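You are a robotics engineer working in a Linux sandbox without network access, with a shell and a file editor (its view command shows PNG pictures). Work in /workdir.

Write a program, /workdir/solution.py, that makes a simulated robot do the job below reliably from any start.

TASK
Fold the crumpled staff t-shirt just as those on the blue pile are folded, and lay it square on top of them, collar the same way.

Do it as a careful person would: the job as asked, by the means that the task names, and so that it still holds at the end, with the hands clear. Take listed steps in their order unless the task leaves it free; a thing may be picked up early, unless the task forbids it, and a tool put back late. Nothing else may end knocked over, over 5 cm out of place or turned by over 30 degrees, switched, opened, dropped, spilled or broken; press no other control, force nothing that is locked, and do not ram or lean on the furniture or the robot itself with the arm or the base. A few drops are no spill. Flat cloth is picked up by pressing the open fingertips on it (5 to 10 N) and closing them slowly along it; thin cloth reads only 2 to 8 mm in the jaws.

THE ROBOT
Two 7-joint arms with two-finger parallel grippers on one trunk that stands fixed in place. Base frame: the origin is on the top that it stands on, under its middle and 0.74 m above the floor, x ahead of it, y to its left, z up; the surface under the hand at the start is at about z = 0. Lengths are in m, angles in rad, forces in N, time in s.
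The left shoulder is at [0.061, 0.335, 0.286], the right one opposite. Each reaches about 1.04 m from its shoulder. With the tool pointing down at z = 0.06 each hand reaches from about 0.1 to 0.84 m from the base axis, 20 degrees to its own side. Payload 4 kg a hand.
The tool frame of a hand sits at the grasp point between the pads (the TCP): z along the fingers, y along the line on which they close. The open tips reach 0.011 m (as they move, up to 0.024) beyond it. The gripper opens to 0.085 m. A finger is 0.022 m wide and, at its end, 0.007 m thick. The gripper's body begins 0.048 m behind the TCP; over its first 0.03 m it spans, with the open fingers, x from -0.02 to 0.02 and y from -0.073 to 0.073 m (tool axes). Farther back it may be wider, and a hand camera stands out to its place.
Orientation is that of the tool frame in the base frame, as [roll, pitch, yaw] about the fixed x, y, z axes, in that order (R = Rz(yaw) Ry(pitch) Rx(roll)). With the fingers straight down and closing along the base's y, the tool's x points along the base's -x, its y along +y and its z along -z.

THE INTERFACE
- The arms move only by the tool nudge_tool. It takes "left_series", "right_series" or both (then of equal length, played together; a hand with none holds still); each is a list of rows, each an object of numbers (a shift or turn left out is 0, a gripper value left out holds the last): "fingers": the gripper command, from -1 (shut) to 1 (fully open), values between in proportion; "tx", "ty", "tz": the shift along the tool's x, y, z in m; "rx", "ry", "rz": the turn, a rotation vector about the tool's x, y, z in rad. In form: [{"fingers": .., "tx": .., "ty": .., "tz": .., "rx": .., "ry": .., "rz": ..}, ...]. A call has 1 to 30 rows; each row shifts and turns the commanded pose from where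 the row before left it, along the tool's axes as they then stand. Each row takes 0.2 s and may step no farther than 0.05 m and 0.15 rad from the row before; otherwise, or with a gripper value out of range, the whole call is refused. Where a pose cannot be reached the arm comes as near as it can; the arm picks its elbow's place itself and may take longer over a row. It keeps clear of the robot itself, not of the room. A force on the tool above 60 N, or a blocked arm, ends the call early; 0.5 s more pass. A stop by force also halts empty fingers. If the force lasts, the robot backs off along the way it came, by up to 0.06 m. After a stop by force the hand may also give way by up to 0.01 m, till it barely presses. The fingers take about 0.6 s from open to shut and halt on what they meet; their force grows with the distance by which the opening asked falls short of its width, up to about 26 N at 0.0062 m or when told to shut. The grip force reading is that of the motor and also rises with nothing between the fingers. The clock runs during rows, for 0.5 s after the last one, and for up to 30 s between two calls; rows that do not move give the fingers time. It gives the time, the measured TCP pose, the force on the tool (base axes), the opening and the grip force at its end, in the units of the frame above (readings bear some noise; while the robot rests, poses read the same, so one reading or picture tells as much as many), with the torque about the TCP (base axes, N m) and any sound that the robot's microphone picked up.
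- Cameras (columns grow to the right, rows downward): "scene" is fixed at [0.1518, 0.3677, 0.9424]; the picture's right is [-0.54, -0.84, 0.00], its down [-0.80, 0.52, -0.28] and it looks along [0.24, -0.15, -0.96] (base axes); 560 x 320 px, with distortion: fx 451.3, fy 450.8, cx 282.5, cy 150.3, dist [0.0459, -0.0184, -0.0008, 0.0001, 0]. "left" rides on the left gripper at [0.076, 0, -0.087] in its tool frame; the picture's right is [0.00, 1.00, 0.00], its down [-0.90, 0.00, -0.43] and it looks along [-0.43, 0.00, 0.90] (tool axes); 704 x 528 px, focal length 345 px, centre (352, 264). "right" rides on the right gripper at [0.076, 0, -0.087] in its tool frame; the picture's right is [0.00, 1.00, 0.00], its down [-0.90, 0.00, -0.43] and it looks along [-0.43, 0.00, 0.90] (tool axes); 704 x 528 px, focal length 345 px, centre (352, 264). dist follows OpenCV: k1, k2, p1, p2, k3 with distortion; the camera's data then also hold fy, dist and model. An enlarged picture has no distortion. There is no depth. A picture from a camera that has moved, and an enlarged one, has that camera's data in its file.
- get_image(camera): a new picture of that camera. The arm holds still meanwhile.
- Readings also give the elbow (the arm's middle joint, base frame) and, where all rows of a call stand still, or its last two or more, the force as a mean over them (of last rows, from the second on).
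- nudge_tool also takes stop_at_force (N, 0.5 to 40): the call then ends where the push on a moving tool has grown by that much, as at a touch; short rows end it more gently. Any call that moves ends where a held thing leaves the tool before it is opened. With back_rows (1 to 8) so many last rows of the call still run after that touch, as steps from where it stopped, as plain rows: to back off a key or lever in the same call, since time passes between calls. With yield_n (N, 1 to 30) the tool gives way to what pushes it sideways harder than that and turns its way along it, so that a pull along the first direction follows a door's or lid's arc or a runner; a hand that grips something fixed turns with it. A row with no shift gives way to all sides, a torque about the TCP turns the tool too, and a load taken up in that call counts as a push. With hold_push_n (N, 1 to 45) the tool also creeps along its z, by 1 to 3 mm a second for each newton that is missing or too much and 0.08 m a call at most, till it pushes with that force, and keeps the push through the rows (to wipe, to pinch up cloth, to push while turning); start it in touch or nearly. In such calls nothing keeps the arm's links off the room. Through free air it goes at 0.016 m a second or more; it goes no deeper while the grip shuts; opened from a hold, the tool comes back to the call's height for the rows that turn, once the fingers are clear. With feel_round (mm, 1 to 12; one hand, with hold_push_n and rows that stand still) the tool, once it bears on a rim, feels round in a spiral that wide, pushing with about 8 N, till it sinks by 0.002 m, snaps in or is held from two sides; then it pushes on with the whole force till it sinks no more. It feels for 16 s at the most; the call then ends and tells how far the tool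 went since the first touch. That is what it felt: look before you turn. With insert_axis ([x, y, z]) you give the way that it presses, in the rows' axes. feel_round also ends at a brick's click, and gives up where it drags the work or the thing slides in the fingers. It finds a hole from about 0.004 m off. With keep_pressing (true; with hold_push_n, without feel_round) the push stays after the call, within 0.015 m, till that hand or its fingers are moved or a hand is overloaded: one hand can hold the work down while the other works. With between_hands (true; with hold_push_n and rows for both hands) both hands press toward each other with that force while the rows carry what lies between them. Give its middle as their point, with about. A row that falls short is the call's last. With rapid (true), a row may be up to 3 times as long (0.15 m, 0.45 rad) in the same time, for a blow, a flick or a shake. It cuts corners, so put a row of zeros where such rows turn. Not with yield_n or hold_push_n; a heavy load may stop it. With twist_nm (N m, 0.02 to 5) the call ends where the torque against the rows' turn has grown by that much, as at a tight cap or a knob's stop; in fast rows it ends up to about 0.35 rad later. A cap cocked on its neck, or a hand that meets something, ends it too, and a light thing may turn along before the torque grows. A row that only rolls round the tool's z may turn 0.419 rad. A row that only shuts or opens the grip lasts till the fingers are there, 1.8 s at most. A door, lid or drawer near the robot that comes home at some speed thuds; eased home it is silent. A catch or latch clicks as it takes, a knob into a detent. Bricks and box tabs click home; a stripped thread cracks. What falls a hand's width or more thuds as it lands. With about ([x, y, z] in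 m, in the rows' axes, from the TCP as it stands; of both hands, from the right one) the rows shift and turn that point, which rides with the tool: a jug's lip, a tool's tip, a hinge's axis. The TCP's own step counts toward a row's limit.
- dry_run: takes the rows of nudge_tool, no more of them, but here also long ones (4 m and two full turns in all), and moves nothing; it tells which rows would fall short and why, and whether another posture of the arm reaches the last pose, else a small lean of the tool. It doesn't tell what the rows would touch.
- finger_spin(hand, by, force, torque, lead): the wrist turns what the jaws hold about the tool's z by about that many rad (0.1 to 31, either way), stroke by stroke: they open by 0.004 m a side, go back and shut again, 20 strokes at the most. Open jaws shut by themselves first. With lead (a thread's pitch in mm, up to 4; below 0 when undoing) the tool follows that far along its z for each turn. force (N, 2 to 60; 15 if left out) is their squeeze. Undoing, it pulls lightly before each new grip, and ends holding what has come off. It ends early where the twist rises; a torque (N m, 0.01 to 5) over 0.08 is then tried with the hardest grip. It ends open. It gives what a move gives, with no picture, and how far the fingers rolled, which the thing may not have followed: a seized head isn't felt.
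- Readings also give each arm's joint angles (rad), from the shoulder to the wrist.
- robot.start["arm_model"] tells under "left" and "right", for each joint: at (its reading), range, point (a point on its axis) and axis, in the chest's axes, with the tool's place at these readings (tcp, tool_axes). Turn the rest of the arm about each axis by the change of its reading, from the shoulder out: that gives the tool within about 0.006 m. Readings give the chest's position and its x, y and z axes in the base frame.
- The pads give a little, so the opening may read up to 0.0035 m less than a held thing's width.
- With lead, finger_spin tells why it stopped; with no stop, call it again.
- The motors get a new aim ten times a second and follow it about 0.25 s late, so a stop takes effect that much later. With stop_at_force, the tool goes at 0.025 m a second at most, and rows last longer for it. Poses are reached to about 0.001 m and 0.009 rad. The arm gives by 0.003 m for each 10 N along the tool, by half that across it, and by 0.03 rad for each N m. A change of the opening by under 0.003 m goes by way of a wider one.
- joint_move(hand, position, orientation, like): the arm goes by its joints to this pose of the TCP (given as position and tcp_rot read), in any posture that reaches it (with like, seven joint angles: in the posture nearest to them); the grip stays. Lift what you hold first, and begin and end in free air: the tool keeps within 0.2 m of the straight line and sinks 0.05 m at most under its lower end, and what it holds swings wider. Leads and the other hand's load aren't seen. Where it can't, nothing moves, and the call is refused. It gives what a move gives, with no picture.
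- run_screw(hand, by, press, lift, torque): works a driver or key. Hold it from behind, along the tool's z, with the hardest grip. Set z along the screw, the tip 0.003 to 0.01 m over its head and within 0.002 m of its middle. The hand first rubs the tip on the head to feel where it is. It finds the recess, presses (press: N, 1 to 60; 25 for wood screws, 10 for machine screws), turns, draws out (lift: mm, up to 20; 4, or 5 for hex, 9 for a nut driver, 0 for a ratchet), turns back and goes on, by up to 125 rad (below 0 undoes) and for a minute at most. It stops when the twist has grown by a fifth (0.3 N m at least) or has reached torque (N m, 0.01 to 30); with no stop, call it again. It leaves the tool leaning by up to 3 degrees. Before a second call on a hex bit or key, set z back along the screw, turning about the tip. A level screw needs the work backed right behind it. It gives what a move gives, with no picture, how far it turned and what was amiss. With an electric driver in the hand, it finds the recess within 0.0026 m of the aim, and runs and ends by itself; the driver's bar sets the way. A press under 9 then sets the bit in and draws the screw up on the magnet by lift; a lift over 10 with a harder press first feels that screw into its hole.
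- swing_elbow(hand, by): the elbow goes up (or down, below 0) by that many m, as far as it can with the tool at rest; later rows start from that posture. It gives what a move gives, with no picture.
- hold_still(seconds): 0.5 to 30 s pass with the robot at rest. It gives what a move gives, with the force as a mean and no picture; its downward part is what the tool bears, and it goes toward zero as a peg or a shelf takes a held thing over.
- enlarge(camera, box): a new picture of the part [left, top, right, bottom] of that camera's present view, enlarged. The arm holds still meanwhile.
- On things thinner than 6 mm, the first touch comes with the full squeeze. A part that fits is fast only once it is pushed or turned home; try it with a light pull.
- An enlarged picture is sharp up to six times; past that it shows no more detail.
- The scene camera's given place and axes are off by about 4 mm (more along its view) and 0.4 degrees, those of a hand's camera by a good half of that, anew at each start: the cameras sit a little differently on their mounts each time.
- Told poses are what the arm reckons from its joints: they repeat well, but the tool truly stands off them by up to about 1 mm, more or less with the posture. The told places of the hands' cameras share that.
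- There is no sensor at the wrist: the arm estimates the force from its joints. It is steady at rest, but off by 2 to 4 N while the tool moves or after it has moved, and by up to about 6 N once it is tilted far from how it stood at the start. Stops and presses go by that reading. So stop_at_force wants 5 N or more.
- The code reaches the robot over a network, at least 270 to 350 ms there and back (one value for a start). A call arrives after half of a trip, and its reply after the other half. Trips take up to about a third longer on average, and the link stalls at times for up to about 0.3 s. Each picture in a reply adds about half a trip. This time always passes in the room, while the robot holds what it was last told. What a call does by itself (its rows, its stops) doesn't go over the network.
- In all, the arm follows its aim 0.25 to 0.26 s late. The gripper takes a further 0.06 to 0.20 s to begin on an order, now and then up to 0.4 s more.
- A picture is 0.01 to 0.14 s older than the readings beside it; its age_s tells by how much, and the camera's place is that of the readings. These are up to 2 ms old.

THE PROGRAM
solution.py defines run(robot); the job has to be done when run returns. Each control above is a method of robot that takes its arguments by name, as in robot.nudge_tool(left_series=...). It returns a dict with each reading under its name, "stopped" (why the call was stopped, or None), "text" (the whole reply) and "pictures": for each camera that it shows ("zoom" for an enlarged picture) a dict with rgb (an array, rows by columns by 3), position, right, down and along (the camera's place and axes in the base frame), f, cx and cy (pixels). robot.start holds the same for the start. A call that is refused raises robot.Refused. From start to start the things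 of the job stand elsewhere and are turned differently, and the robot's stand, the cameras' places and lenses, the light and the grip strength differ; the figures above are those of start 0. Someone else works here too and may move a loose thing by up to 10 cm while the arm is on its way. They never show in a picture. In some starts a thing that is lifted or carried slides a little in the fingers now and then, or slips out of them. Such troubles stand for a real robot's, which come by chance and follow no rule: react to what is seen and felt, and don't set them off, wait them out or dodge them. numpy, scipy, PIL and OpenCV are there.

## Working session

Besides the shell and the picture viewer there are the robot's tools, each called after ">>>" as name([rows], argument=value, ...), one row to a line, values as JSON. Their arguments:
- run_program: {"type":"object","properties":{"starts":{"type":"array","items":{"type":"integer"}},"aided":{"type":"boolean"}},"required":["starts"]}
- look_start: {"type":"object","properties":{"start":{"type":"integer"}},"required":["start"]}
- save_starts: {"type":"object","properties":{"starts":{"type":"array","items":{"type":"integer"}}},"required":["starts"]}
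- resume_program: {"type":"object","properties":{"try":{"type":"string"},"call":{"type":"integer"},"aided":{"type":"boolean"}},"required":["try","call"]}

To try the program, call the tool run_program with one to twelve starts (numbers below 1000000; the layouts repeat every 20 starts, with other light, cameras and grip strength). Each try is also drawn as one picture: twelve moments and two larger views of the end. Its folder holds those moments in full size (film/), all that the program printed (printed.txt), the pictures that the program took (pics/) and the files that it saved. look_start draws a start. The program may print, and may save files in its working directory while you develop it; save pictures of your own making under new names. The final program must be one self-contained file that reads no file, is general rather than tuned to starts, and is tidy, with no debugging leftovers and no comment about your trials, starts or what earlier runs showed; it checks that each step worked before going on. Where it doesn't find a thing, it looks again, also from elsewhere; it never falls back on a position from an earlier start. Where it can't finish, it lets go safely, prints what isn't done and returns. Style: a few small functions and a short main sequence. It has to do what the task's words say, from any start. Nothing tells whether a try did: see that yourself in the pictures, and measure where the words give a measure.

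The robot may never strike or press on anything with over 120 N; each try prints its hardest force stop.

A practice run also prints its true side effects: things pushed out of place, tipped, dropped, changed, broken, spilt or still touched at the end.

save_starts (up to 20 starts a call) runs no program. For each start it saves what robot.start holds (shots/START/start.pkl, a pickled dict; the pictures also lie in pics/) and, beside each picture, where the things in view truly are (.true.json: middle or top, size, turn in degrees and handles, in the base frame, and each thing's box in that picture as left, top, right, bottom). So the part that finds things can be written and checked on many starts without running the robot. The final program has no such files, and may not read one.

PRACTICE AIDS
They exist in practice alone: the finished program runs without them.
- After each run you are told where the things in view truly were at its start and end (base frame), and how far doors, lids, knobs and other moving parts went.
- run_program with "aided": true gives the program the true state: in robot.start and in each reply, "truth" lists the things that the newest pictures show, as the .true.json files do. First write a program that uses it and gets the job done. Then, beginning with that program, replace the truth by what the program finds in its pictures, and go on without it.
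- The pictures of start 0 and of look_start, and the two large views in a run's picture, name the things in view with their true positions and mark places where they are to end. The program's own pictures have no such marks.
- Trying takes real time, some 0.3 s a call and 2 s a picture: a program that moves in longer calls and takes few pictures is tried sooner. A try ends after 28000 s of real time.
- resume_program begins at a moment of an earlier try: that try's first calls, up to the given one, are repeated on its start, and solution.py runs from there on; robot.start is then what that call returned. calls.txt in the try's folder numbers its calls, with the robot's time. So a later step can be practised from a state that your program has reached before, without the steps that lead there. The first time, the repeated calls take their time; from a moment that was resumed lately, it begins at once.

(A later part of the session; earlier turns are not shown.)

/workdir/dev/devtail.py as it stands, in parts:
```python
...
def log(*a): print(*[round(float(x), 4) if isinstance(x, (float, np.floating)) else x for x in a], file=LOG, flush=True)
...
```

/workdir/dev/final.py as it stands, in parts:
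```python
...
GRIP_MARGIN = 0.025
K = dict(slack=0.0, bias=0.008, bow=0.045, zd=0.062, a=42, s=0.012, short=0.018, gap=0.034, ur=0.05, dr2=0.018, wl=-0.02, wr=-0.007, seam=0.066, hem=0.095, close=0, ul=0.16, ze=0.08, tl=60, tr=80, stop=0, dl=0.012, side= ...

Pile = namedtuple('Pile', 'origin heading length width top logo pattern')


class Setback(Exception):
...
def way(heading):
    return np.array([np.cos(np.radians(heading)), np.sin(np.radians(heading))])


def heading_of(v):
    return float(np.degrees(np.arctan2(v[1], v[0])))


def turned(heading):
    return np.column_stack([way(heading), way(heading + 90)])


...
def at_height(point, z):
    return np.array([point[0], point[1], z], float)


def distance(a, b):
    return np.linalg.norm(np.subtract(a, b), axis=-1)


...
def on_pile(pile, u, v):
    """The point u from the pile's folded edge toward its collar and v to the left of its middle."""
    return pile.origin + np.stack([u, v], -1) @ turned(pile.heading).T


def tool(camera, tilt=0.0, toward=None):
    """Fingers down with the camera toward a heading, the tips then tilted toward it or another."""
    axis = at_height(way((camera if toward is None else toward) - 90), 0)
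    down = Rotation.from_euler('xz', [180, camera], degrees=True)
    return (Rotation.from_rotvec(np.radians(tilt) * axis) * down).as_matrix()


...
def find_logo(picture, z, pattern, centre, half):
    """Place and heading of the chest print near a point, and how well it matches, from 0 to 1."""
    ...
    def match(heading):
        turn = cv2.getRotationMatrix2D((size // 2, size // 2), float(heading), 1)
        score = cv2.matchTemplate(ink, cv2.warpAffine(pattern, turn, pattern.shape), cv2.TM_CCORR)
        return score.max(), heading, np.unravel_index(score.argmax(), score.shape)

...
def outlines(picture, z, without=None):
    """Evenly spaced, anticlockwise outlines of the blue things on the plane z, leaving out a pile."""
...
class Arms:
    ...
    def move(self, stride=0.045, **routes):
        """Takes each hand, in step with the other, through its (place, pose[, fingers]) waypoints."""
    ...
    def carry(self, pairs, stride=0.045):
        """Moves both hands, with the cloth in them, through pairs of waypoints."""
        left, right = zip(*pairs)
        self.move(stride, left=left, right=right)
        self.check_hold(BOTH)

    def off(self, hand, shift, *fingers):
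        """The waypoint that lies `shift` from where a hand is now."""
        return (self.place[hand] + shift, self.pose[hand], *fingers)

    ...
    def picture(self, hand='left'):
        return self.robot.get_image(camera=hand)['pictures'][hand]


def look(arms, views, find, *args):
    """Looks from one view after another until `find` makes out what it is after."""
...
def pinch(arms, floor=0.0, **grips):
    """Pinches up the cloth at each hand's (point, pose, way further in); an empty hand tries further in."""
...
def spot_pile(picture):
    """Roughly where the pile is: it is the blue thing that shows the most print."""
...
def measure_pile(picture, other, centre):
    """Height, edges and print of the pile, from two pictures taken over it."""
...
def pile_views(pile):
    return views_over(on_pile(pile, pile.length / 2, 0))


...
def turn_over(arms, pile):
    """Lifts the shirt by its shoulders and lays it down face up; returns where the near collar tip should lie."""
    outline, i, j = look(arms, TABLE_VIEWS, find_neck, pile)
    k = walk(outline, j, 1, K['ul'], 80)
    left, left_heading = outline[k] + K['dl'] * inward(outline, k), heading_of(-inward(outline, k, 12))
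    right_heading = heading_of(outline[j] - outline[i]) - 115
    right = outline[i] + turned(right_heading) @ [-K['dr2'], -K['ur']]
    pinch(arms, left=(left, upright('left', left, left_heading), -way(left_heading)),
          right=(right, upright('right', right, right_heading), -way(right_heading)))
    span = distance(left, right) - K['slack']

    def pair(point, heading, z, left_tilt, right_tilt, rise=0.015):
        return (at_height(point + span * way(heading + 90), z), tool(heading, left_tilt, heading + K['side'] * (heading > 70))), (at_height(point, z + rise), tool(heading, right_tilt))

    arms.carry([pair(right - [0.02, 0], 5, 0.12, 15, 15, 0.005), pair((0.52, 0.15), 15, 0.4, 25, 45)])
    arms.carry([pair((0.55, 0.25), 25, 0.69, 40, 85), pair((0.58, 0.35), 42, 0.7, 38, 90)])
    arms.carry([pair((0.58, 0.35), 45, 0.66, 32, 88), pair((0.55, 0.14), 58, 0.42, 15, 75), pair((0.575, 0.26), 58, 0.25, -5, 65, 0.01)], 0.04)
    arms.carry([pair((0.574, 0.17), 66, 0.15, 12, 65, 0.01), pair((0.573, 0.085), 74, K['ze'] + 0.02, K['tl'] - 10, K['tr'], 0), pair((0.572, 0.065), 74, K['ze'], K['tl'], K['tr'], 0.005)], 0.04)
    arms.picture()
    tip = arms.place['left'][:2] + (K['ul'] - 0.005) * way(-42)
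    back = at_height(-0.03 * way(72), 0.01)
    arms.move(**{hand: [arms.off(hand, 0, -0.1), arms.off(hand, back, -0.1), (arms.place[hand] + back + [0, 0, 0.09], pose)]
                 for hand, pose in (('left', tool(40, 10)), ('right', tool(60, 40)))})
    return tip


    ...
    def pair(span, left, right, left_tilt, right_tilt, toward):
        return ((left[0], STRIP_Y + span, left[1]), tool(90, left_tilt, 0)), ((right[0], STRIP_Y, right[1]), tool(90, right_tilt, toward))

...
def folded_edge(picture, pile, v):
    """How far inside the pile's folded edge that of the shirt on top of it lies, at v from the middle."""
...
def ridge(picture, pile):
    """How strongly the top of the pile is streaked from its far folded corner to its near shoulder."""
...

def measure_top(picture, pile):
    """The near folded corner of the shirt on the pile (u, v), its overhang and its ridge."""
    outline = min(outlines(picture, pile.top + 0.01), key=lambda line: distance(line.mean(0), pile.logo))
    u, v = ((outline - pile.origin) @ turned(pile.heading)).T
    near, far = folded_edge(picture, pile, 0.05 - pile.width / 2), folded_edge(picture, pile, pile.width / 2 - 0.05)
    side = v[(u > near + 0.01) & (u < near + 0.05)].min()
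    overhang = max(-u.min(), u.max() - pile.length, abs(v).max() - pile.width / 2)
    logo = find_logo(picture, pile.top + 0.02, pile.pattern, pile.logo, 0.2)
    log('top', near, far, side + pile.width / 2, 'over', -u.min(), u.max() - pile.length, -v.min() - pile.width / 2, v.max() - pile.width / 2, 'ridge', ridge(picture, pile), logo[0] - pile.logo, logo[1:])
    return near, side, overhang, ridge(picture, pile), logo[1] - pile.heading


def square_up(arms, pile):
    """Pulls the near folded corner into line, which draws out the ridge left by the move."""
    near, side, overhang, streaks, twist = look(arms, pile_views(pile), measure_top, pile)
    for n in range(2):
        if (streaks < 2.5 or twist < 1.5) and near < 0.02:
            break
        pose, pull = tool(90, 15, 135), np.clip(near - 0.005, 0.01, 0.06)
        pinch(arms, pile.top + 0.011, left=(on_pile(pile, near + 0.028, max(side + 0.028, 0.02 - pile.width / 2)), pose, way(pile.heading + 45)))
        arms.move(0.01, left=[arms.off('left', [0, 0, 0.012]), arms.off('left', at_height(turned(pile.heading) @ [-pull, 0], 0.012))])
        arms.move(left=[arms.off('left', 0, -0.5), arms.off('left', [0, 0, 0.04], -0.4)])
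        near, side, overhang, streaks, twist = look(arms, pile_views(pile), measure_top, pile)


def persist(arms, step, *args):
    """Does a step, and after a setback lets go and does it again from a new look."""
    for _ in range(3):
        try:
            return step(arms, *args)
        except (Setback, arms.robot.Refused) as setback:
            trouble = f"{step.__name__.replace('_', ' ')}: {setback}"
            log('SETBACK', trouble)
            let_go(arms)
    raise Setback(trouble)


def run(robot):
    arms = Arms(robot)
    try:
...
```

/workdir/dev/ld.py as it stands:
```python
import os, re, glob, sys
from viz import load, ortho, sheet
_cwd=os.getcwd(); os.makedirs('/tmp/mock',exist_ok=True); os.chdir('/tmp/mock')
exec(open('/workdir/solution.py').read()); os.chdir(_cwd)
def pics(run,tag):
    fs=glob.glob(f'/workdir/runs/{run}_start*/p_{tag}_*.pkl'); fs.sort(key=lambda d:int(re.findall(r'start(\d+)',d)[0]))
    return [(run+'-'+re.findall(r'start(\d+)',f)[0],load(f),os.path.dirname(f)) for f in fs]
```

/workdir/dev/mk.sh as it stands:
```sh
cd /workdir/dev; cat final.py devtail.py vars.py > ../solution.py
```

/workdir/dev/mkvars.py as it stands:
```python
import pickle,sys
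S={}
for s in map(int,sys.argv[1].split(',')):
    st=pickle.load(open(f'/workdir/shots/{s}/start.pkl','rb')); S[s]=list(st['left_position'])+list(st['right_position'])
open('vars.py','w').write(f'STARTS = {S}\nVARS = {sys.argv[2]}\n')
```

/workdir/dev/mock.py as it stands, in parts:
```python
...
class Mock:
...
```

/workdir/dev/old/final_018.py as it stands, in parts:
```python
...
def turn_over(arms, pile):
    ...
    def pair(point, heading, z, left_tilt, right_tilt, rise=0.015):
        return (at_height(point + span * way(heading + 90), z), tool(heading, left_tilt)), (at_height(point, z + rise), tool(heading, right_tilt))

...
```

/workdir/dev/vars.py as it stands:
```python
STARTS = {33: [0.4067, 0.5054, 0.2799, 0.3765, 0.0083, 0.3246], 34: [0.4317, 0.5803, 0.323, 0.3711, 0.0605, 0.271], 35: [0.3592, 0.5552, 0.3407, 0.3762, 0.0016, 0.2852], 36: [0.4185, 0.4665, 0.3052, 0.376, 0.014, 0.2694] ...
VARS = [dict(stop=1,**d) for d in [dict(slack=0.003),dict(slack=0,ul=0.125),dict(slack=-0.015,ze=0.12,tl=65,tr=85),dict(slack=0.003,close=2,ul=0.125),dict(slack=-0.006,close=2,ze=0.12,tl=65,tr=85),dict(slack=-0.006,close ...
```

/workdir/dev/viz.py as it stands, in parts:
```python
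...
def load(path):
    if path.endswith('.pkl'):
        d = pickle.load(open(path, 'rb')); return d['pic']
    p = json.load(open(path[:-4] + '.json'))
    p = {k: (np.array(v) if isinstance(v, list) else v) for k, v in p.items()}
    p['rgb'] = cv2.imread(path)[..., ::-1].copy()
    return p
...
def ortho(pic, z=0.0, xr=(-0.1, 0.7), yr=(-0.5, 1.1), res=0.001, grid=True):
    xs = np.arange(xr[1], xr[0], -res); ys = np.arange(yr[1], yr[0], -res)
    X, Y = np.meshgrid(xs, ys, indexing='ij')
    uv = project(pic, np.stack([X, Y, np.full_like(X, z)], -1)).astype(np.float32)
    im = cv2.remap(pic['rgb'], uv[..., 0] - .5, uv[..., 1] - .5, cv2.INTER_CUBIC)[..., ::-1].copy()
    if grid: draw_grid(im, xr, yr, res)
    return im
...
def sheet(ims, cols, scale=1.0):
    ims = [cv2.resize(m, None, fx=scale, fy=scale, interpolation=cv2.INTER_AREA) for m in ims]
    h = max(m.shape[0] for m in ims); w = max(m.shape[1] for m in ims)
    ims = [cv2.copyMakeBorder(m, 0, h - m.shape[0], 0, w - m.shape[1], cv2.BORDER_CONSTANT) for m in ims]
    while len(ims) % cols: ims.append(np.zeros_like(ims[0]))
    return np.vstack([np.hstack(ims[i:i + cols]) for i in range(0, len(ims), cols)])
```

View /workdir/dev/o1.png

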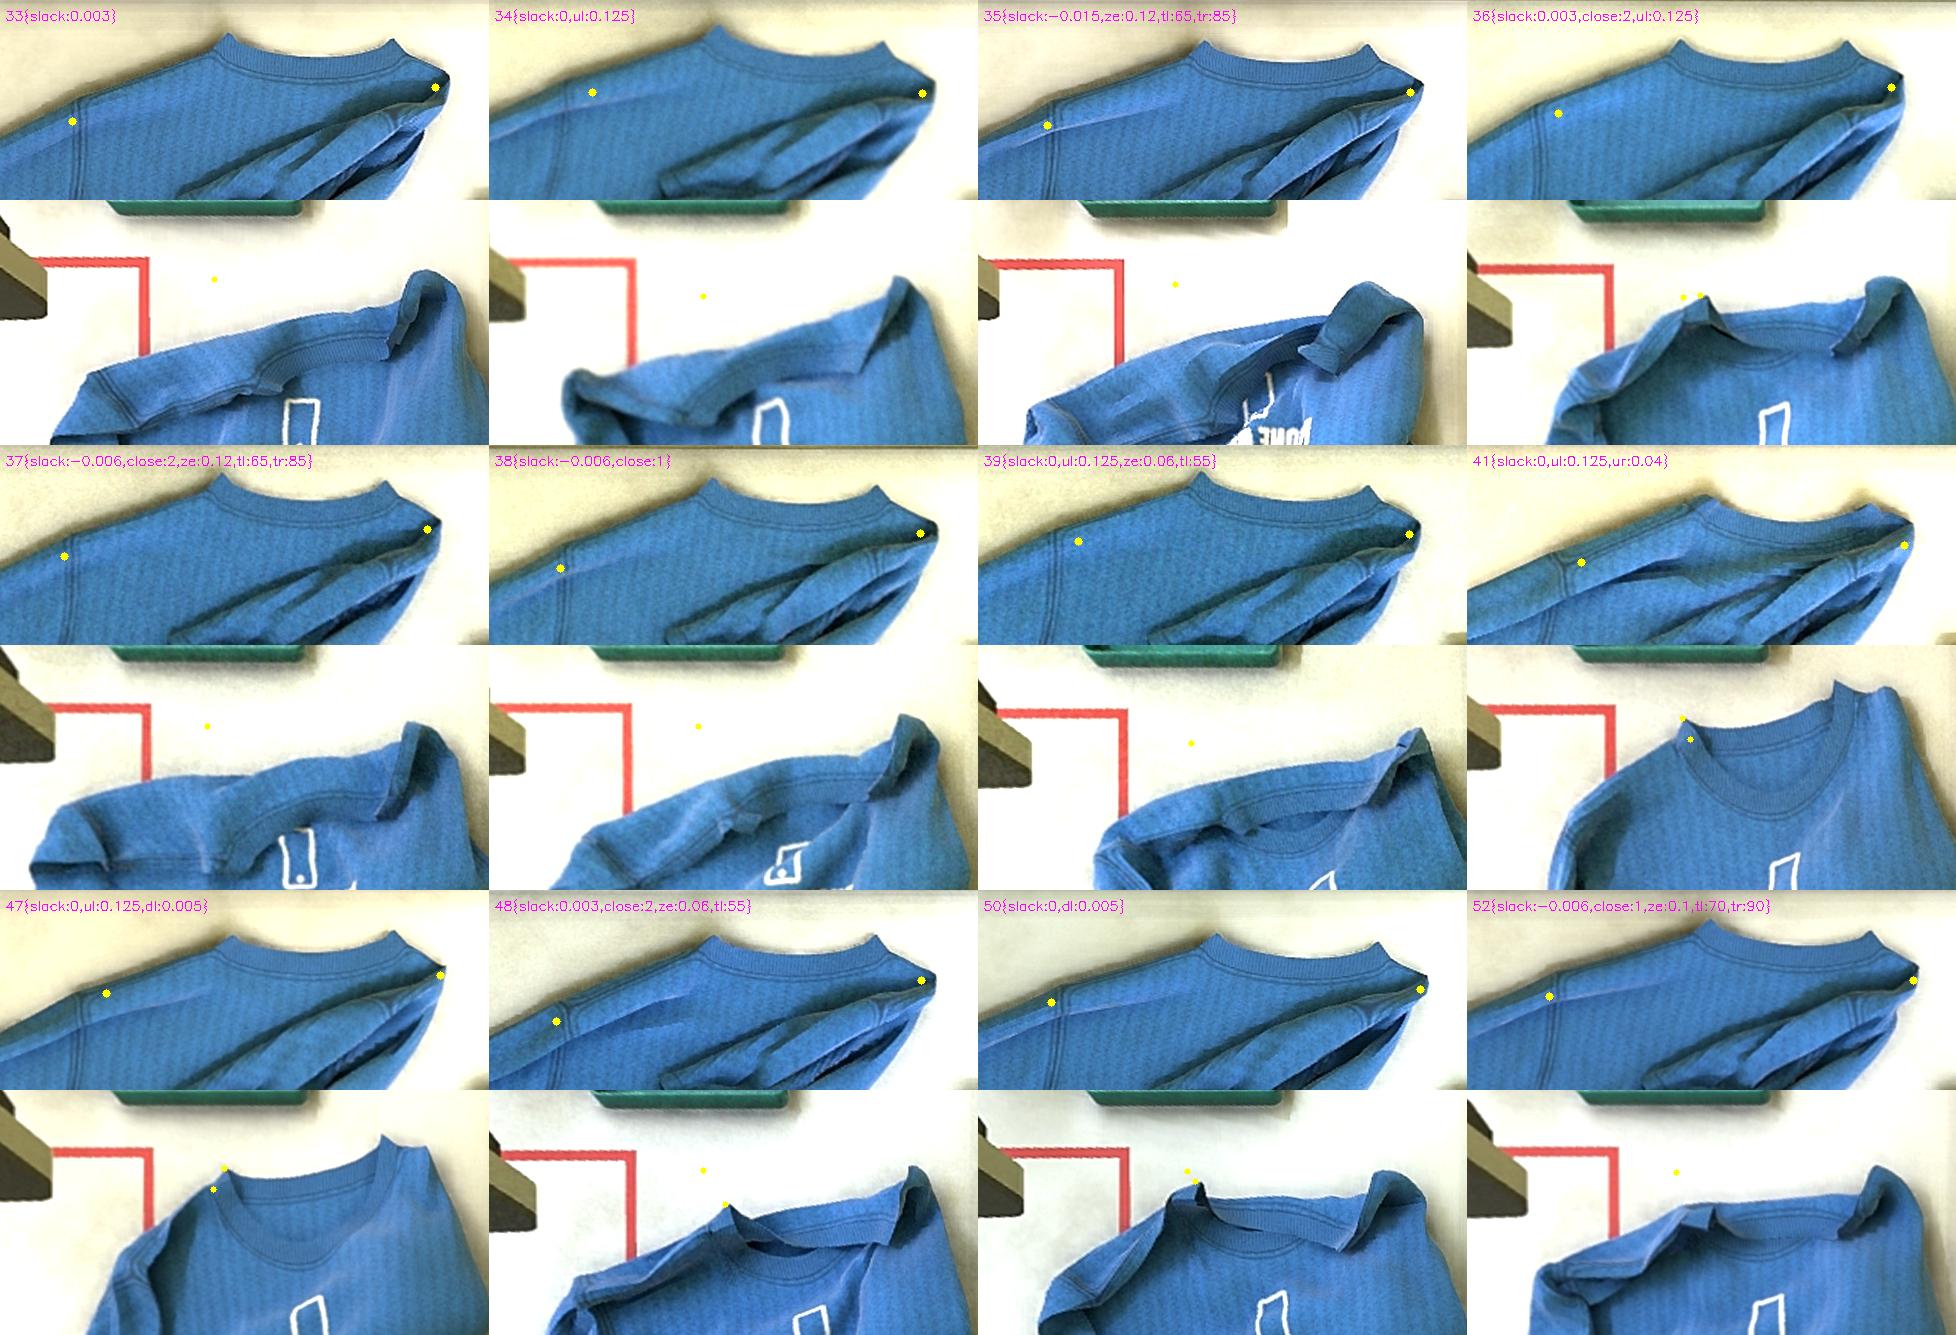

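View /workdir/dev/o.png

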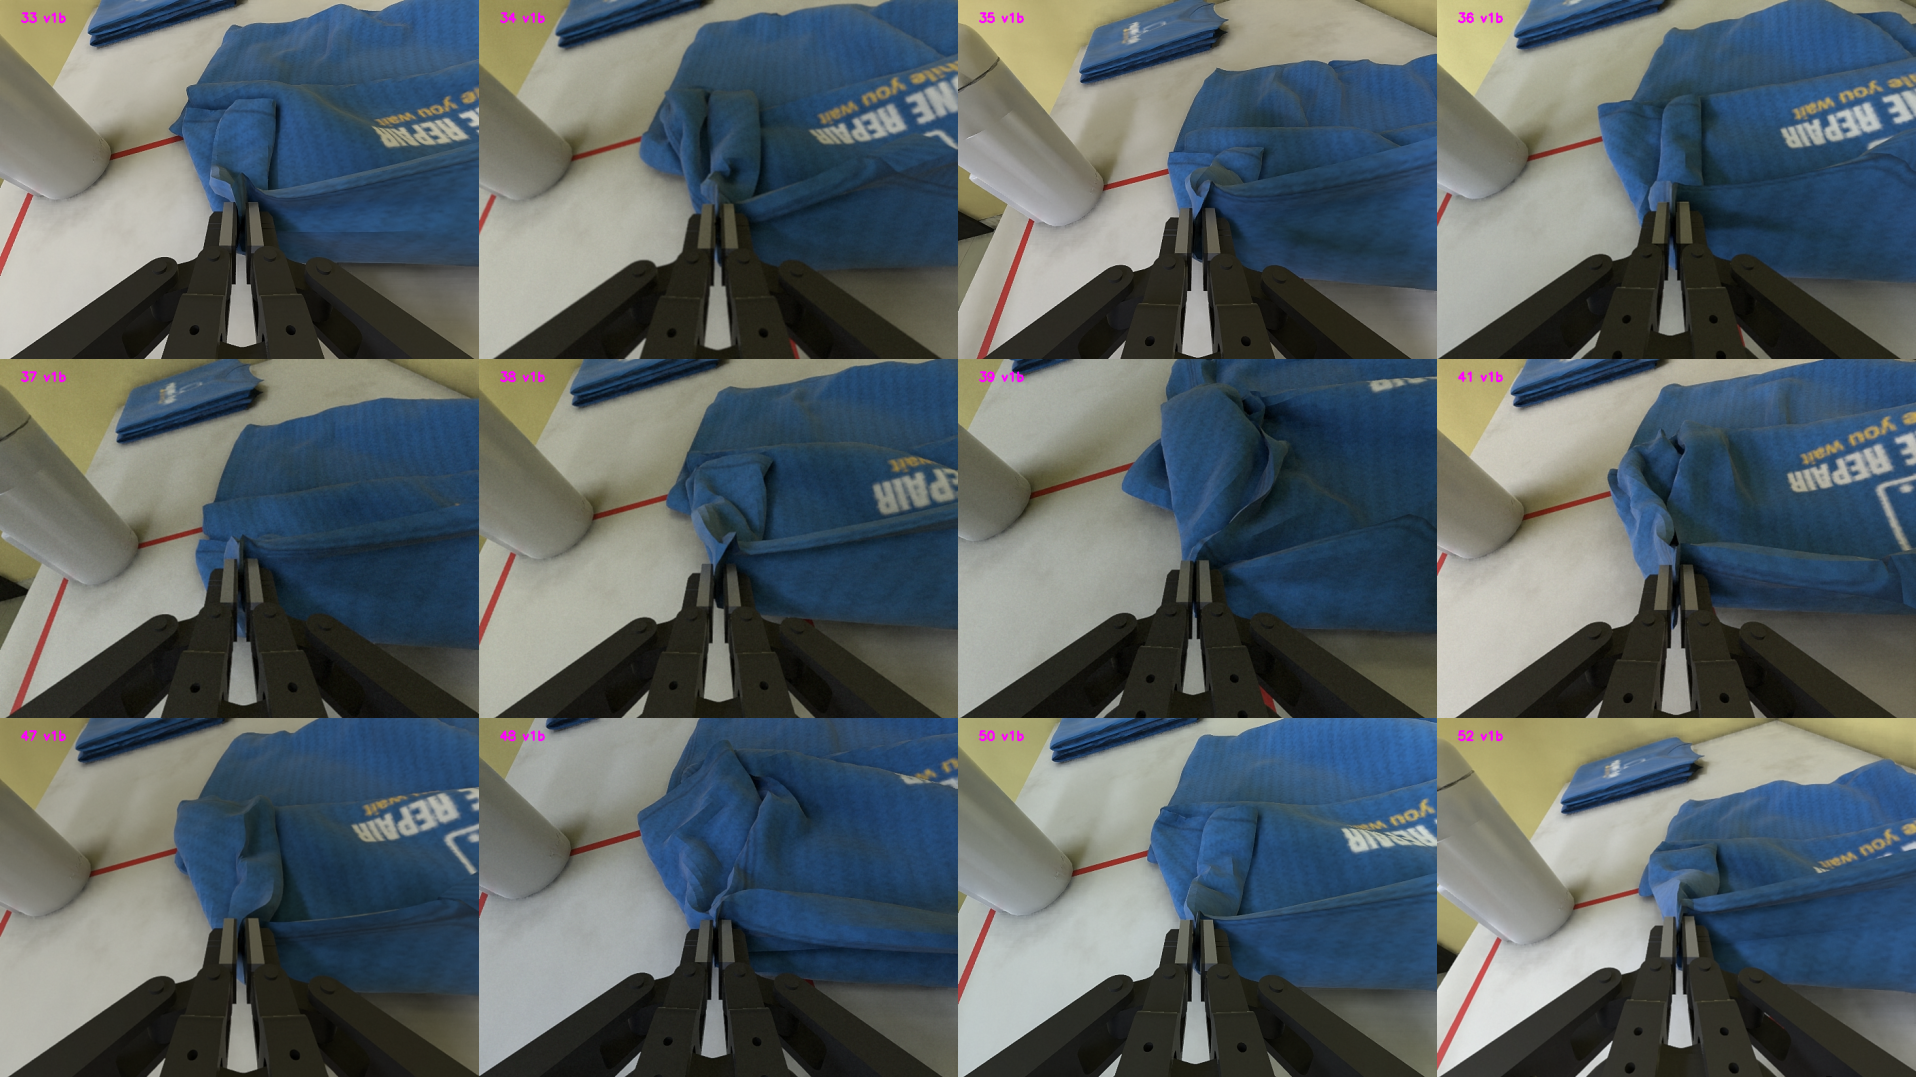

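```bash
cd /workdir/dev; cat > rt.py <<'EOF'
import re,glob,sys
rows=[]
for f in glob.glob(f'/workdir/runs/{sys.argv[1]}_start*/log.txt'):
    p=(0,0)
    for l in open(f):
        m=re.match(r'  \[(.*?)\] real (\d+) t (\S+)',l)
        if m:
            r,t=int(m[2]),float(m[3]); rows.append((r-p[0],round(t-p[1],1),m[1],f.split('/')[3])); p=(r,t)
for r in sorted(rows)[::-1][:8]: print(r)
EOF
python3 rt.py 018; grep -A14 'pic v3$' ../runs/018_start50/log.txt | cut -c1-260; grep -A22 'pic v4$' ../runs/018_start50/log.txt | cut -c1-200; python3 t4.py 018 'v3,v3b,v4,v4b,v4c' 50 0.0016 1
```

```text
(230, 6.4, 'pinch/bring_round', '018_start47')
(225, 6.6, 'pinch/bring_round', '018_start34')
(213, 6.6, 'pinch/bring_round', '018_start41')
(199, 6.6, 'pinch/bring_round', '018_start35')
(195, 6.5, 'pinch/turn_over', '018_start33')
(195, 5.9, 'pinch/bring_round', '018_start50')
(192, 5.8, 'pinch/bring_round', '018_start52')
(191, 5.7, 'pinch/bring_round', '018_start48')
  pic v3
strip 0.3496 0.3054 0.5915 (array([0.4343, 0.2076]), -86.5, 0.9506092)
  [repose/fold_onto_pile] real 1717 t 145.2 | r [0.4598, -0.0801, 0.3001] F [1.4, 0.1, 1.3] o 0.026 q [0.7, 0.4, 0.2, 1.4, -0.1, 1.4, 0.1] 
  [repose/fold_onto_pile] real 1720 t 148.5 | l [0.4806, 0.3997, 0.35] F [0.9, -1.7, 1.5] o 0.0847 q [-0.4, 0.2, -0.2, 1.6, 0.0, 1.2, 0.2] 
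  [pinch/fold_onto_pile] real 1724 t 151.6 | l [0.5632, 0.3492, 0.1365] F [0.1, -3.9, 1.6] o 0.0431 q [-0.2, 0.5, -0.1, 2.0, 0.1, 0.3, -0.1] | r [0.3304, 0.3493, 0.1353] F [2.8, -2.8, 1.0] o 0.0428 q [1.3, 1.1, 0.2, 0.6, -0.1, 1.3, -0.7] 
  pic h3
moved 3577 0.1185
  [pinch/fold_onto_pile] real 1733 t 153.8 | l [0.5643, 0.3502, 0.0366] F [-0.6, -3.8, 0.8] o 0.0431 q [-0.1, 0.7, -0.0, 2.1, 0.1, 0.0, -0.1] | r [0.3292, 0.3491, 0.0376] F [1.4, -0.8, 1.4] o 0.0428 q [1.3, 1.2, 0.2, 0.7, -0.1, 1.1, -0.7] 
  [pinch/fold_onto_pile] real 1838 t 160.3 | l [0.5694, 0.35, 0.0283] F [-0.9, -0.3, 7.6] o 0.0199 q [-0.1, 0.7, -0.0, 2.0, 0.1, -0.0, -0.1] | r [0.3315, 0.3494, 0.029] F [1.1, -1.7, 7.1] o 0.0207 q [1.3, 1.2, 0.2, 0.7, -0.1, 1.1, -0.7] 
  [pinch/fold_onto_pile] real 1966 t 166.2 | l [0.5701, 0.3498, 0.0283] F [-0.3, -2.0, 7.4] o 0.0021 q [-0.1, 0.7, -0.0, 2.1, 0.1, -0.0, -0.1] | r [0.3319, 0.3504, 0.0292] F [0.4, -1.7, 6.9] o 0.0032 q [1.3, 1.2, 0.2, 0.7, -0.1, 1.1, -0.7] 
  [fold_onto_pile/<module>] real 1996 t 167.7 | l [0.5678, 0.3326, 0.0472] F [-0.6, -3.3, 2.1] o 0.0008 q [-0.1, 0.7, -0.1, 2.1, 0.1, -0.0, -0.1] | r [0.3318, 0.3354, 0.0455] F [1.3, -1.4, 2.7] o 0.0032 q [1.3, 1.1, 0.2, 1.0, -0.1, 0.9, -0.7] stopped in row 3 
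SETBACK fold onto pile: stopped in row 3 (left hand): the held thing left the tool; the commanded pose is now the measured one
  [let_go/<module>] real 2016 t 169.0 | l [0.5674, 0.3328, 0.0464] F [0.9, -2.6, 1.9] o 0.0008 q [-0.1, 0.7, -0.1, 2.1, 0.1, -0.0, -0.1] | r [0.3311, 0.3348, 0.0429] F [0.9, -1.2, 1.1] o 0.0032 q [1.3, 1.1, 0.2, 1.0, -0.1, 0.9, -0.7] 
  [let_go/<module>] real 2036 t 170.1 | l [0.5674, 0.3328, 0.0464] F [1.2, -2.4, 1.4] o 0.0008 q [-0.1, 0.7, -0.1, 2.1, 0.1, -0.0, -0.1] | r [0.3311, 0.3348, 0.0429] F [1.1, -1.1, 1.2] o 0.0032 q [1.3, 1.1, 0.2, 1.0, -0.1, 0.9, -0.7] 
  [let_go/<module>] real 2065 t 172.7 | l [0.5669, 0.3336, 0.2007] F [1.3, -3.2, 1.6] o 0.0256 q [-0.2, 0.3, -0.2, 1.9, 0.1, 0.5, -0.0] | r [0.3322, 0.3342, 0.2005] F [1.2, 0.2, 3.6] o 0.026 q [1.2, 0.9, 0.2, 0.7, -0.1, 1.3, -0.7] 
  pic v4
edge -0.0936 0.0039 [0.022] [0.02] 0.02
edge 0.0936 0.0052 [0.01] [0.0136] 0.0136
top 0.022 0.01 -0.0154 over -0.0028 0.0341 0.0244 -0.0011 ridge 2.8464 [ 0.04  -0.012] (12.0, 0.9184466)
  [pinch/square_up] real 2765 t 229.4 | l [0.0706, 0.6704, 0.1742] F [-0.2, -3.6, 1.4] o 0.0424 q [-0.8, 0.2, 0.7, 2.2, 0.2, 0.6, -0.3] 
  pic h4
moved 3595 0.0362
  [pinch/square_up] real 2781 t 231.7 | l [0.0719, 0.6691, 0.0735] F [-0.4, -4.5, 5.6] o 0.0424 q [-0.9, 0.5, 0.5, 2.3, -0.0, 0.2, -0.1] 
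  [pinch/square_up] real 2869 t 234.0 | l [0.0703, 0.6692, 0.0715] F [-2.2, -3.5, 6.7] o 0.0213 q [-1.0, 0.5, 0.5, 2.3, -0.0, 0.2, -0.1] 
  [pinch/square_up] real 2938 t 235.7 | l [0.0693, 0.6687, 0.0731] F [-3.3, -6.8, 8.1] o 0.0061 q [-0.9, 0.5, 0.5, 2.3, -0.0, 0.2, -0.1] 
  [square_up/<module>] real 2984 t 237.3 | l [0.0542, 0.67, 0.0837] F [-0.7, -2.1, -0.4] o 0.0055 q [-1.0, 0.4, 0.5, 2.4, -0.0, 0.2, -0.1] 
  [square_up/<module>] real 3000 t 238.9 | l [0.0543, 0.6695, 0.1239] F [-0.6, -2.0, -0.2] o 0.0256 q [-0.9, 0.3, 0.6, 2.3, 0.0, 0.4, -0.1] 
  [look/square_up] real 3008 t 241.4 | l [0.1962, 0.7422, 0.3894] F [-0.1, -3.1, 1.3] o 0.0851 q [-0.7, 0.2, 0.6, 1.5, -0.0, 1.3, -0.3] 
  pic v4b
edge -0.0936 -0.0007 [] [] 0.008
edge 0.0936 0.0012 [] [] 0.0085
top -0.0007 0.0012 -0.0218 over 0.0035 0.0271 0.0445 -0.0012 ridge 3.3211 [ 0.02  -0.042] (8.5, 0.9144573)
  [pinch/square_up] real 3014 t 245.0 | l [0.0484, 0.6695, 0.1725] F [-2.5, -2.2, 2.2] o 0.042 q [-0.8, 0.2, 0.7, 2.2, 0.1, 0.6, -0.2] 
  pic h4b
moved 3588 0.0304
  [pinch/square_up] real 3022 t 247.4 | l [0.0491, 0.6701, 0.0749] F [1.2, -1.6, 4.8] o 0.0424 q [-1.0, 0.5, 0.5, 2.4, -0.1, 0.2, -0.0] 
  [pinch/square_up] real 3048 t 249.8 | l [0.0501, 0.6705, 0.0741] F [1.9, -3.1, 5.8] o 0.0199 q [-1.0, 0.5, 0.5, 2.4, -0.1, 0.2, -0.0] 
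  [pinch/square_up] real 3068 t 251.4 | l [0.0495, 0.6703, 0.0735] F [2.3, -2.5, 5.2] o 0.0065 q [-1.0, 0.5, 0.5, 2.4, -0.1, 0.2, -0.0] 
```

View /workdir/dev/o.png

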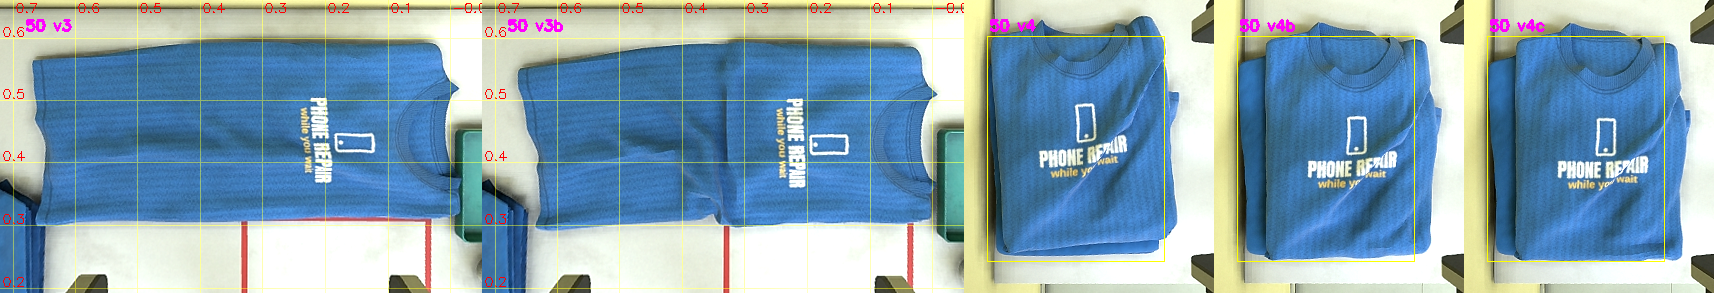

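View /workdir/runs/018_start47/film.png

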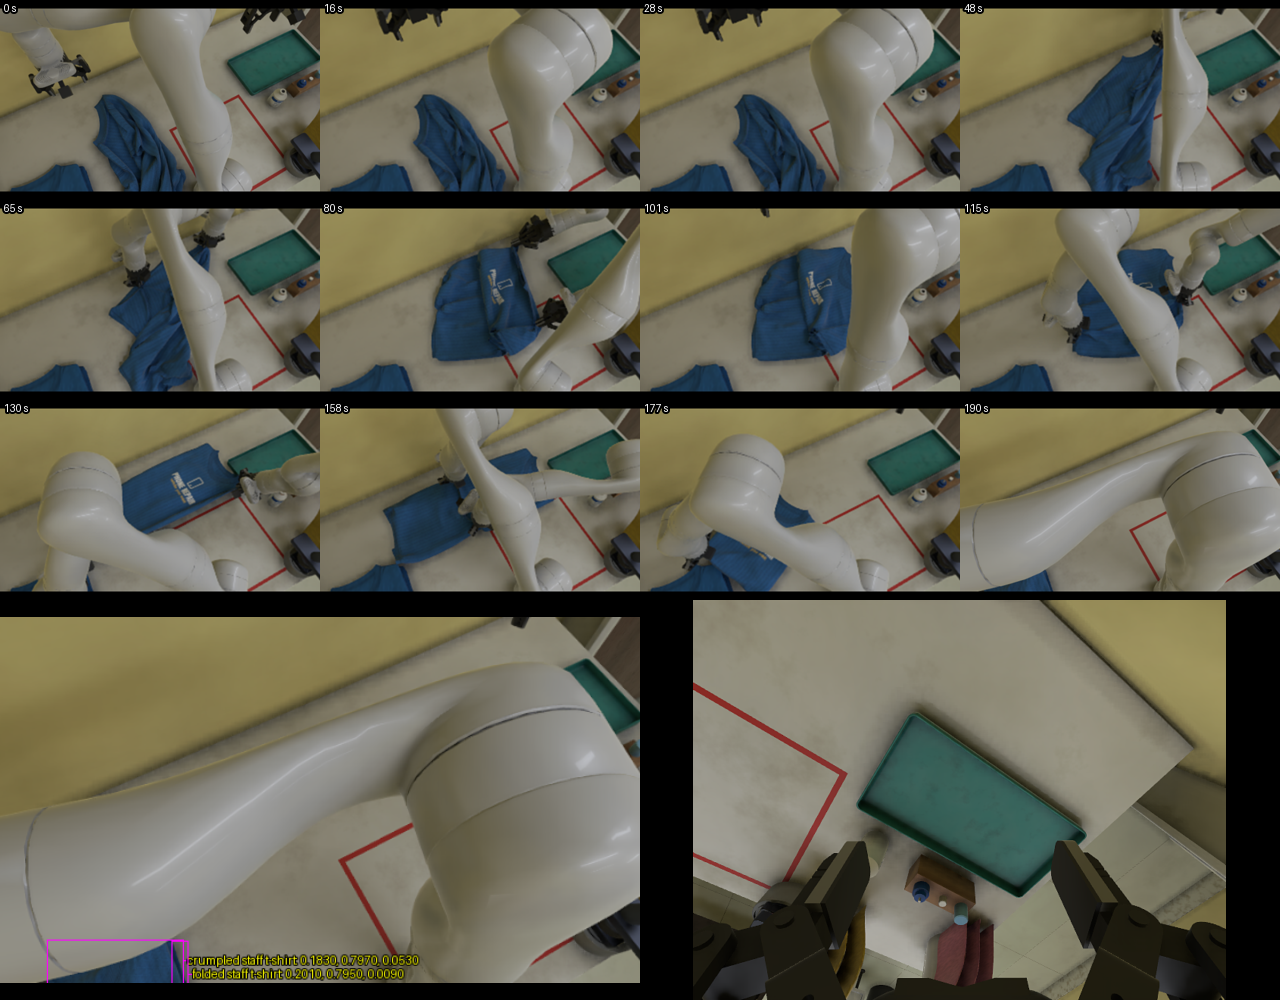

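```bash
cd /workdir/dev; python3 - <<'EOF'
from viz import *
d='/workdir/runs/018_start50/'
ims=[]
for t in ['v4','h4','v4b','h4b','v4c']:
    im=ortho(load(d+f'p_{t}_left.pkl'),z=0.05,xr=(-0.04,0.43),yr=(0.56,0.98),res=0.0011); cv2.putText(im,t,(30,30),0,.7,(255,0,255),2); ims.append(im)
cv2.imwrite('o.png',sheet(ims,5,1))
EOF
grep -n '' ../runs/018_start50/calls.txt | sed -n 80,98p; ls ../runs/018_start50/film
```

```text
80:80 226.3 s get_image
81:81 229.4 s nudge_tool
82:82 229.8 s get_image
83:83 231.7 s nudge_tool
84:84 234.0 s nudge_tool
85:85 235.7 s nudge_tool
86:86 237.3 s nudge_tool
87:87 238.9 s nudge_tool
88:88 241.4 s nudge_tool
89:89 241.7 s get_image
90:90 245.0 s nudge_tool
91:91 245.4 s get_image
92:92 247.4 s nudge_tool
93:93 249.8 s nudge_tool
94:94 251.4 s nudge_tool
95:95 252.9 s nudge_tool
96:96 254.4 s nudge_tool
97:97 256.8 s nudge_tool
98:98 257.2 s get_image
00_0s.png
01_21s.png
02_35s.png
03_57s.png
04_68s.png
05_99s.png
06_112s.png
07_138s.png
08_160s.png
09_194s.png
10_221s.png
11_258s.png
```

View /workdir/dev/o.png

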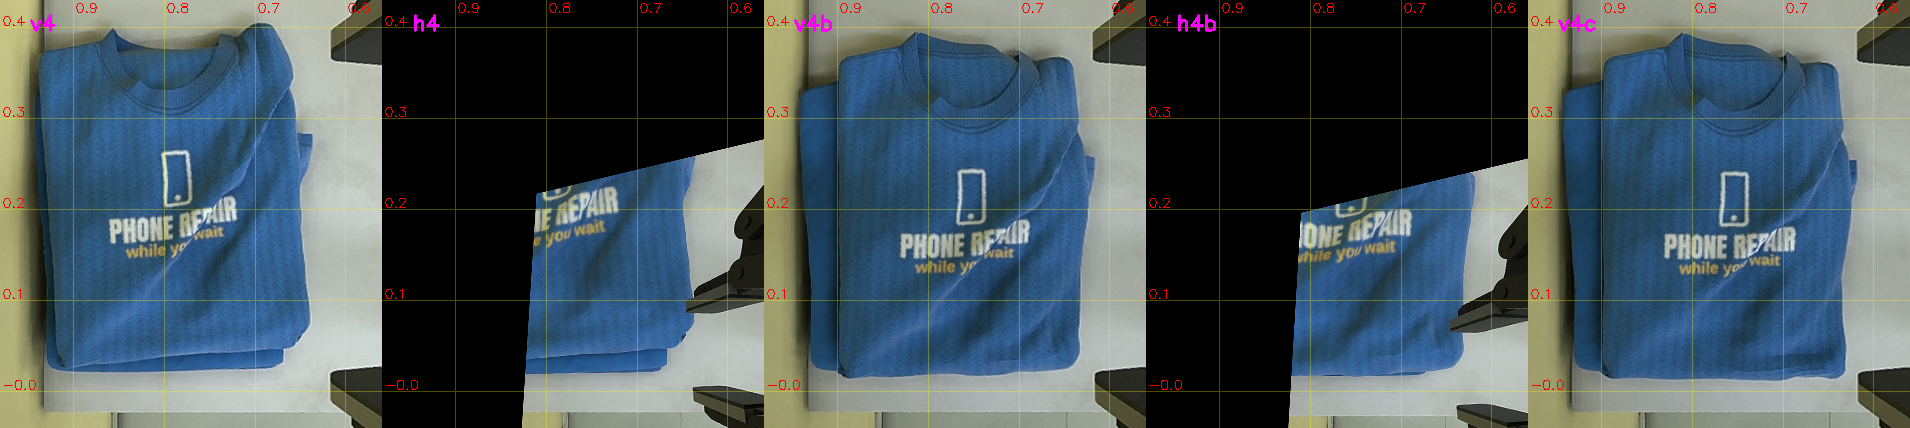

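```bash
cd /workdir/dev; python3 - <<'EOF'
s=open('final.py').read()
def rep(a,b):
    global s
    assert s.count(a)==1,(s.count(a),a)
    s=s.replace(a,b)
a=s.index("K = dict("); b=s.index("\n",a)
s=s[:a]+"K = dict(slack=0.0, bias=0.018, bow=0.045, zd=0.062, a=42, s=0.008, short=0.018, gap=0.031, ur=0.04, dr2=0.018, wl=-0.02, wr=-0.007, seam=0.066, hem=0.095, close=0, ul=0.125, dl=0.005, stop=0)"+s[b:]
rep("tool(heading, left_tilt, heading + K['side'] * (heading > 70))), (at_height(point, z + rise)","tool(heading, left_tilt)), (at_height(point, z + rise)")
rep("""    arms.carry([pair((0.574, 0.17), 66, 0.15, 12, 65, 0.01), pair((0.573, 0.085), 74, K['ze'] + 0.02, K['tl'] - 10, K['tr'], 0), pair((0.572, 0.065), 74, K['ze'], K['tl'], K['tr'], 0.005)], 0.04)
    arms.picture()
    tip = arms.place['left'][:2] + (K['ul'] - 0.005) * way(-42)
    back = at_height(-0.03 * way(72), 0.01)
""","""    arms.carry([pair((0.574, 0.17), 66, 0.15, 12, 62, 0), pair((0.573, 0.09), 74, 0.045, 40, 60, 0), pair((0.572, 0.06), 74, 0.031, 45, 58, 0)], 0.04)
    tip = arms.place['left'][:2] + (K['ul'] + 0.003) * way(-44)
    back = at_height(-0.03 * way(72), 0.005)
""")
a=s.index("def measure_top"); b=s.index("def persist")
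s=s[:a]+'''def measure_top(picture, pile):
    """How the shirt lies on the pile."""
    outline = min(outlines(picture, pile.top + 0.01), key=lambda line: distance(line.mean(0), pile.logo))
    u, v = ((outline - pile.origin) @ turned(pile.heading)).T
    fold = folded_edge(picture, pile, 0.05 - pile.width / 2)
    side = [v[abs(u - fold - along) < 0.01].min() for along in np.arange(0.03, 0.3, 0.02)]
    overhang = max(-u.min(), u.max() - pile.length, -v.min() - pile.width / 2)
    logo = find_logo(picture, pile.top + 0.02, pile.pattern, pile.logo, 0.2)
    top = Top(fold, side[0], -np.median(side[6:]) - pile.width / 2, overhang, ridge(picture, pile))
    log('top', np.array(top), 'over', -u.min(), u.max() - pile.length, -v.min() - pile.width / 2, v.max() - pile.width / 2, logo[0] - pile.logo, logo[1:])
    return top


def draw_along(arms, pile, pose, place, shift):
    """Pinches the shirt on the pile at a place and draws it along, both in the pile's axes."""
    point = on_pile(pile, *place)
    pinch(arms, pile.top + 0.011, left=(point, pose, way(heading_of(pile.logo - point))))
    arms.move(0.01, left=[arms.off('left', [0, 0, 0.012]), arms.off('left', at_height(turned(pile.heading) @ shift, 0.012))])
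    arms.move(left=[arms.off('left', 0, -0.5), arms.off('left', [0, 0, 0.02] - 0.03 * pose[:, 2], -0.4)])


def square_up(arms, pile):
    """Pulls the shirt into line with the pile, which also draws out the ridge left by the move."""
    for pulls in range(4):
        top = look(arms, pile_views(pile), measure_top, pile)
        if pulls == 3:
            break
        if top.aside > 0.016:
            draw_along(arms, pile, tool(120, 32), (top.fold + 0.22, pile.width / 2 - 0.048 - top.aside), (0, top.aside - 0.004))
        elif top.fold < -0.018:
            draw_along(arms, pile, tool(90, 15), (top.fold + 0.25, 0), (-top.fold, 0))
        elif top.fold > 0.016 or (top.ridge > 2.5 and top.fold > -0.004):
            place = (top.fold + 0.028, max(top.corner + 0.028, 0.02 - pile.width / 2))
            draw_along(arms, pile, tool(90, 15, 135), place, (-np.clip(top.fold - 0.003, 0.01, 0.06), 0))
        else:
            break


'''+s[b:]
rep("""'origin heading length width top logo pattern')
""","""'origin heading length width top logo pattern')
Top = namedtuple('Top', 'fold corner aside overhang ridge')
""")
open('final.py','w').write(s)
EOF
python3 mkvars.py 42,43,44,45,46,49,51,53,33,37,38,48 "[dict(),dict(ul=0.14),dict(dl=0.008,dr2=0.012),dict(gap=0.055),dict(ul=0.14),dict(dl=0.008,dr2=0.012),dict(),dict(ul=0.14,gap=0.055),dict(dl=0.008,dr2=0.012),dict(),dict(ul=0.14),dict()]"; sh mk.sh; python3 mock.py 42 45 43
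cat > /tmp/t.py <<'EOF'
exec(open('/workdir/dev/ld.py').read())
import pickle
def pile_of(d):
    c=spot_pile(load(d+'/p_vs_left.pkl')); return measure_pile(load(d+'/p_vsc_left.pkl'),load(d+'/p_vsb_left.pkl'),c)
for tag in ('v4','v4b'):
  for n,p,d in pics('018',tag):
    print(n,tag,np.round(measure_top(p,pile_of(d)),3))
EOF
cd /workdir/dev; PYTHONPATH=. python3 /tmp/t.py
```

```text
=== start 42
sim time 175
=== start 45
sim time 175
=== start 43
sim time 175Traceback (most recent call last):
  File "/tmp/t.py", line 1, in <module>
    exec(open('/workdir/dev/ld.py').read())
    ~~~~^^^^^^^^^^^^^^^^^^^^^^^^^^^^^^^^^^^
  File "<string>", line 2, in <module>
  File "/workdir/dev/viz.py", line 1, in <module>
    import numpy as np, cv2, pickle, json, sys
ModuleNotFoundError: No module named 'cv2'
```

```bash
cd /workdir/dev; cp /tmp/t.py t5.py; python3 t5.py; cat > mock2.py <<'EOF'
from mock import *
os.chdir('/tmp/mock'); import warnings; warnings.simplefilter('ignore')
src=open('/workdir/solution.py').read()
for top in [(0.01,-0.16,0.03,0.03,3),(0.01,-0.2,0.08,0.03,3),(-0.05,-0.14,0,0.03,3),(0.07,-0.14,0,0.03,3)]:
    print(top); ns={}; exec(src,ns); ns['measure_top']=lambda *a:ns['Top'](*top); ns['has_moved']=lambda *a:False; m=Mock(42); ns['run'](m)
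EOF
python3 mock2.py
```

```text
018-33 v4 [ 0.009 -0.148  0.006  0.026  8.679]
018-34 v4 [ 0.014 -0.142  0.002  0.015  3.832]
018-35 v4 [ 0.018 -0.131 -0.005  0.021  3.072]
018-36 v4 [ 0.016 -0.136 -0.007  0.023  3.949]
018-37 v4 [-0.014 -0.155  0.036  0.048  7.177]
018-38 v4 [ 0.027 -0.155  0.015  0.034  3.457]
018-39 v4 [ 0.019 -0.157  0.012  0.024  5.539]
018-41 v4 [ 0.036 -0.14  -0.003  0.031  4.123]
018-47 v4 [ 0.004 -0.136  0.009  0.014  3.304]
018-48 v4 [ 0.004 -0.134  0.01   0.016  9.611]
018-50 v4 [ 0.022 -0.159  0.012  0.034  2.841]
018-52 v4 [ 0.022 -0.138  0.003  0.023  7.177]
018-33 v4b [ 0.003 -0.144  0.012  0.019  1.741]
018-34 v4b [ 0.003 -0.137  0.009  0.012  0.033]
018-35 v4b [ 0.004 -0.131 -0.004  0.013  0.401]
018-36 v4b [ 0.01  -0.136 -0.006  0.021  0.391]
018-38 v4b [ 0.014 -0.15   0.024  0.037  0.481]
018-39 v4b [ 0.009 -0.156  0.011  0.02   1.163]
018-41 v4b [ 0.01  -0.14  -0.001  0.022  0.483]
018-48 v4b [-0.003 -0.134  0.014  0.018  2.438]
018-50 v4b [-0.001 -0.166  0.036  0.044  3.311]
018-52 v4b [ 0.004 -0.14   0.     0.019  1.597]
(0.01, -0.16, 0.03, 0.03, 3)
(0.01, -0.2, 0.08, 0.03, 3)
(-0.05, -0.14, 0, 0.03, 3)
(0.07, -0.14, 0, 0.03, 3)
```

```bash
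cd /workdir/dev; sed -i 's/< 0.01\].min() for along/< 0.01].min(initial=0) for along/' final.py; sh mk.sh; python3 mock.py 42
```

```text
=== start 42
sim time 175
```

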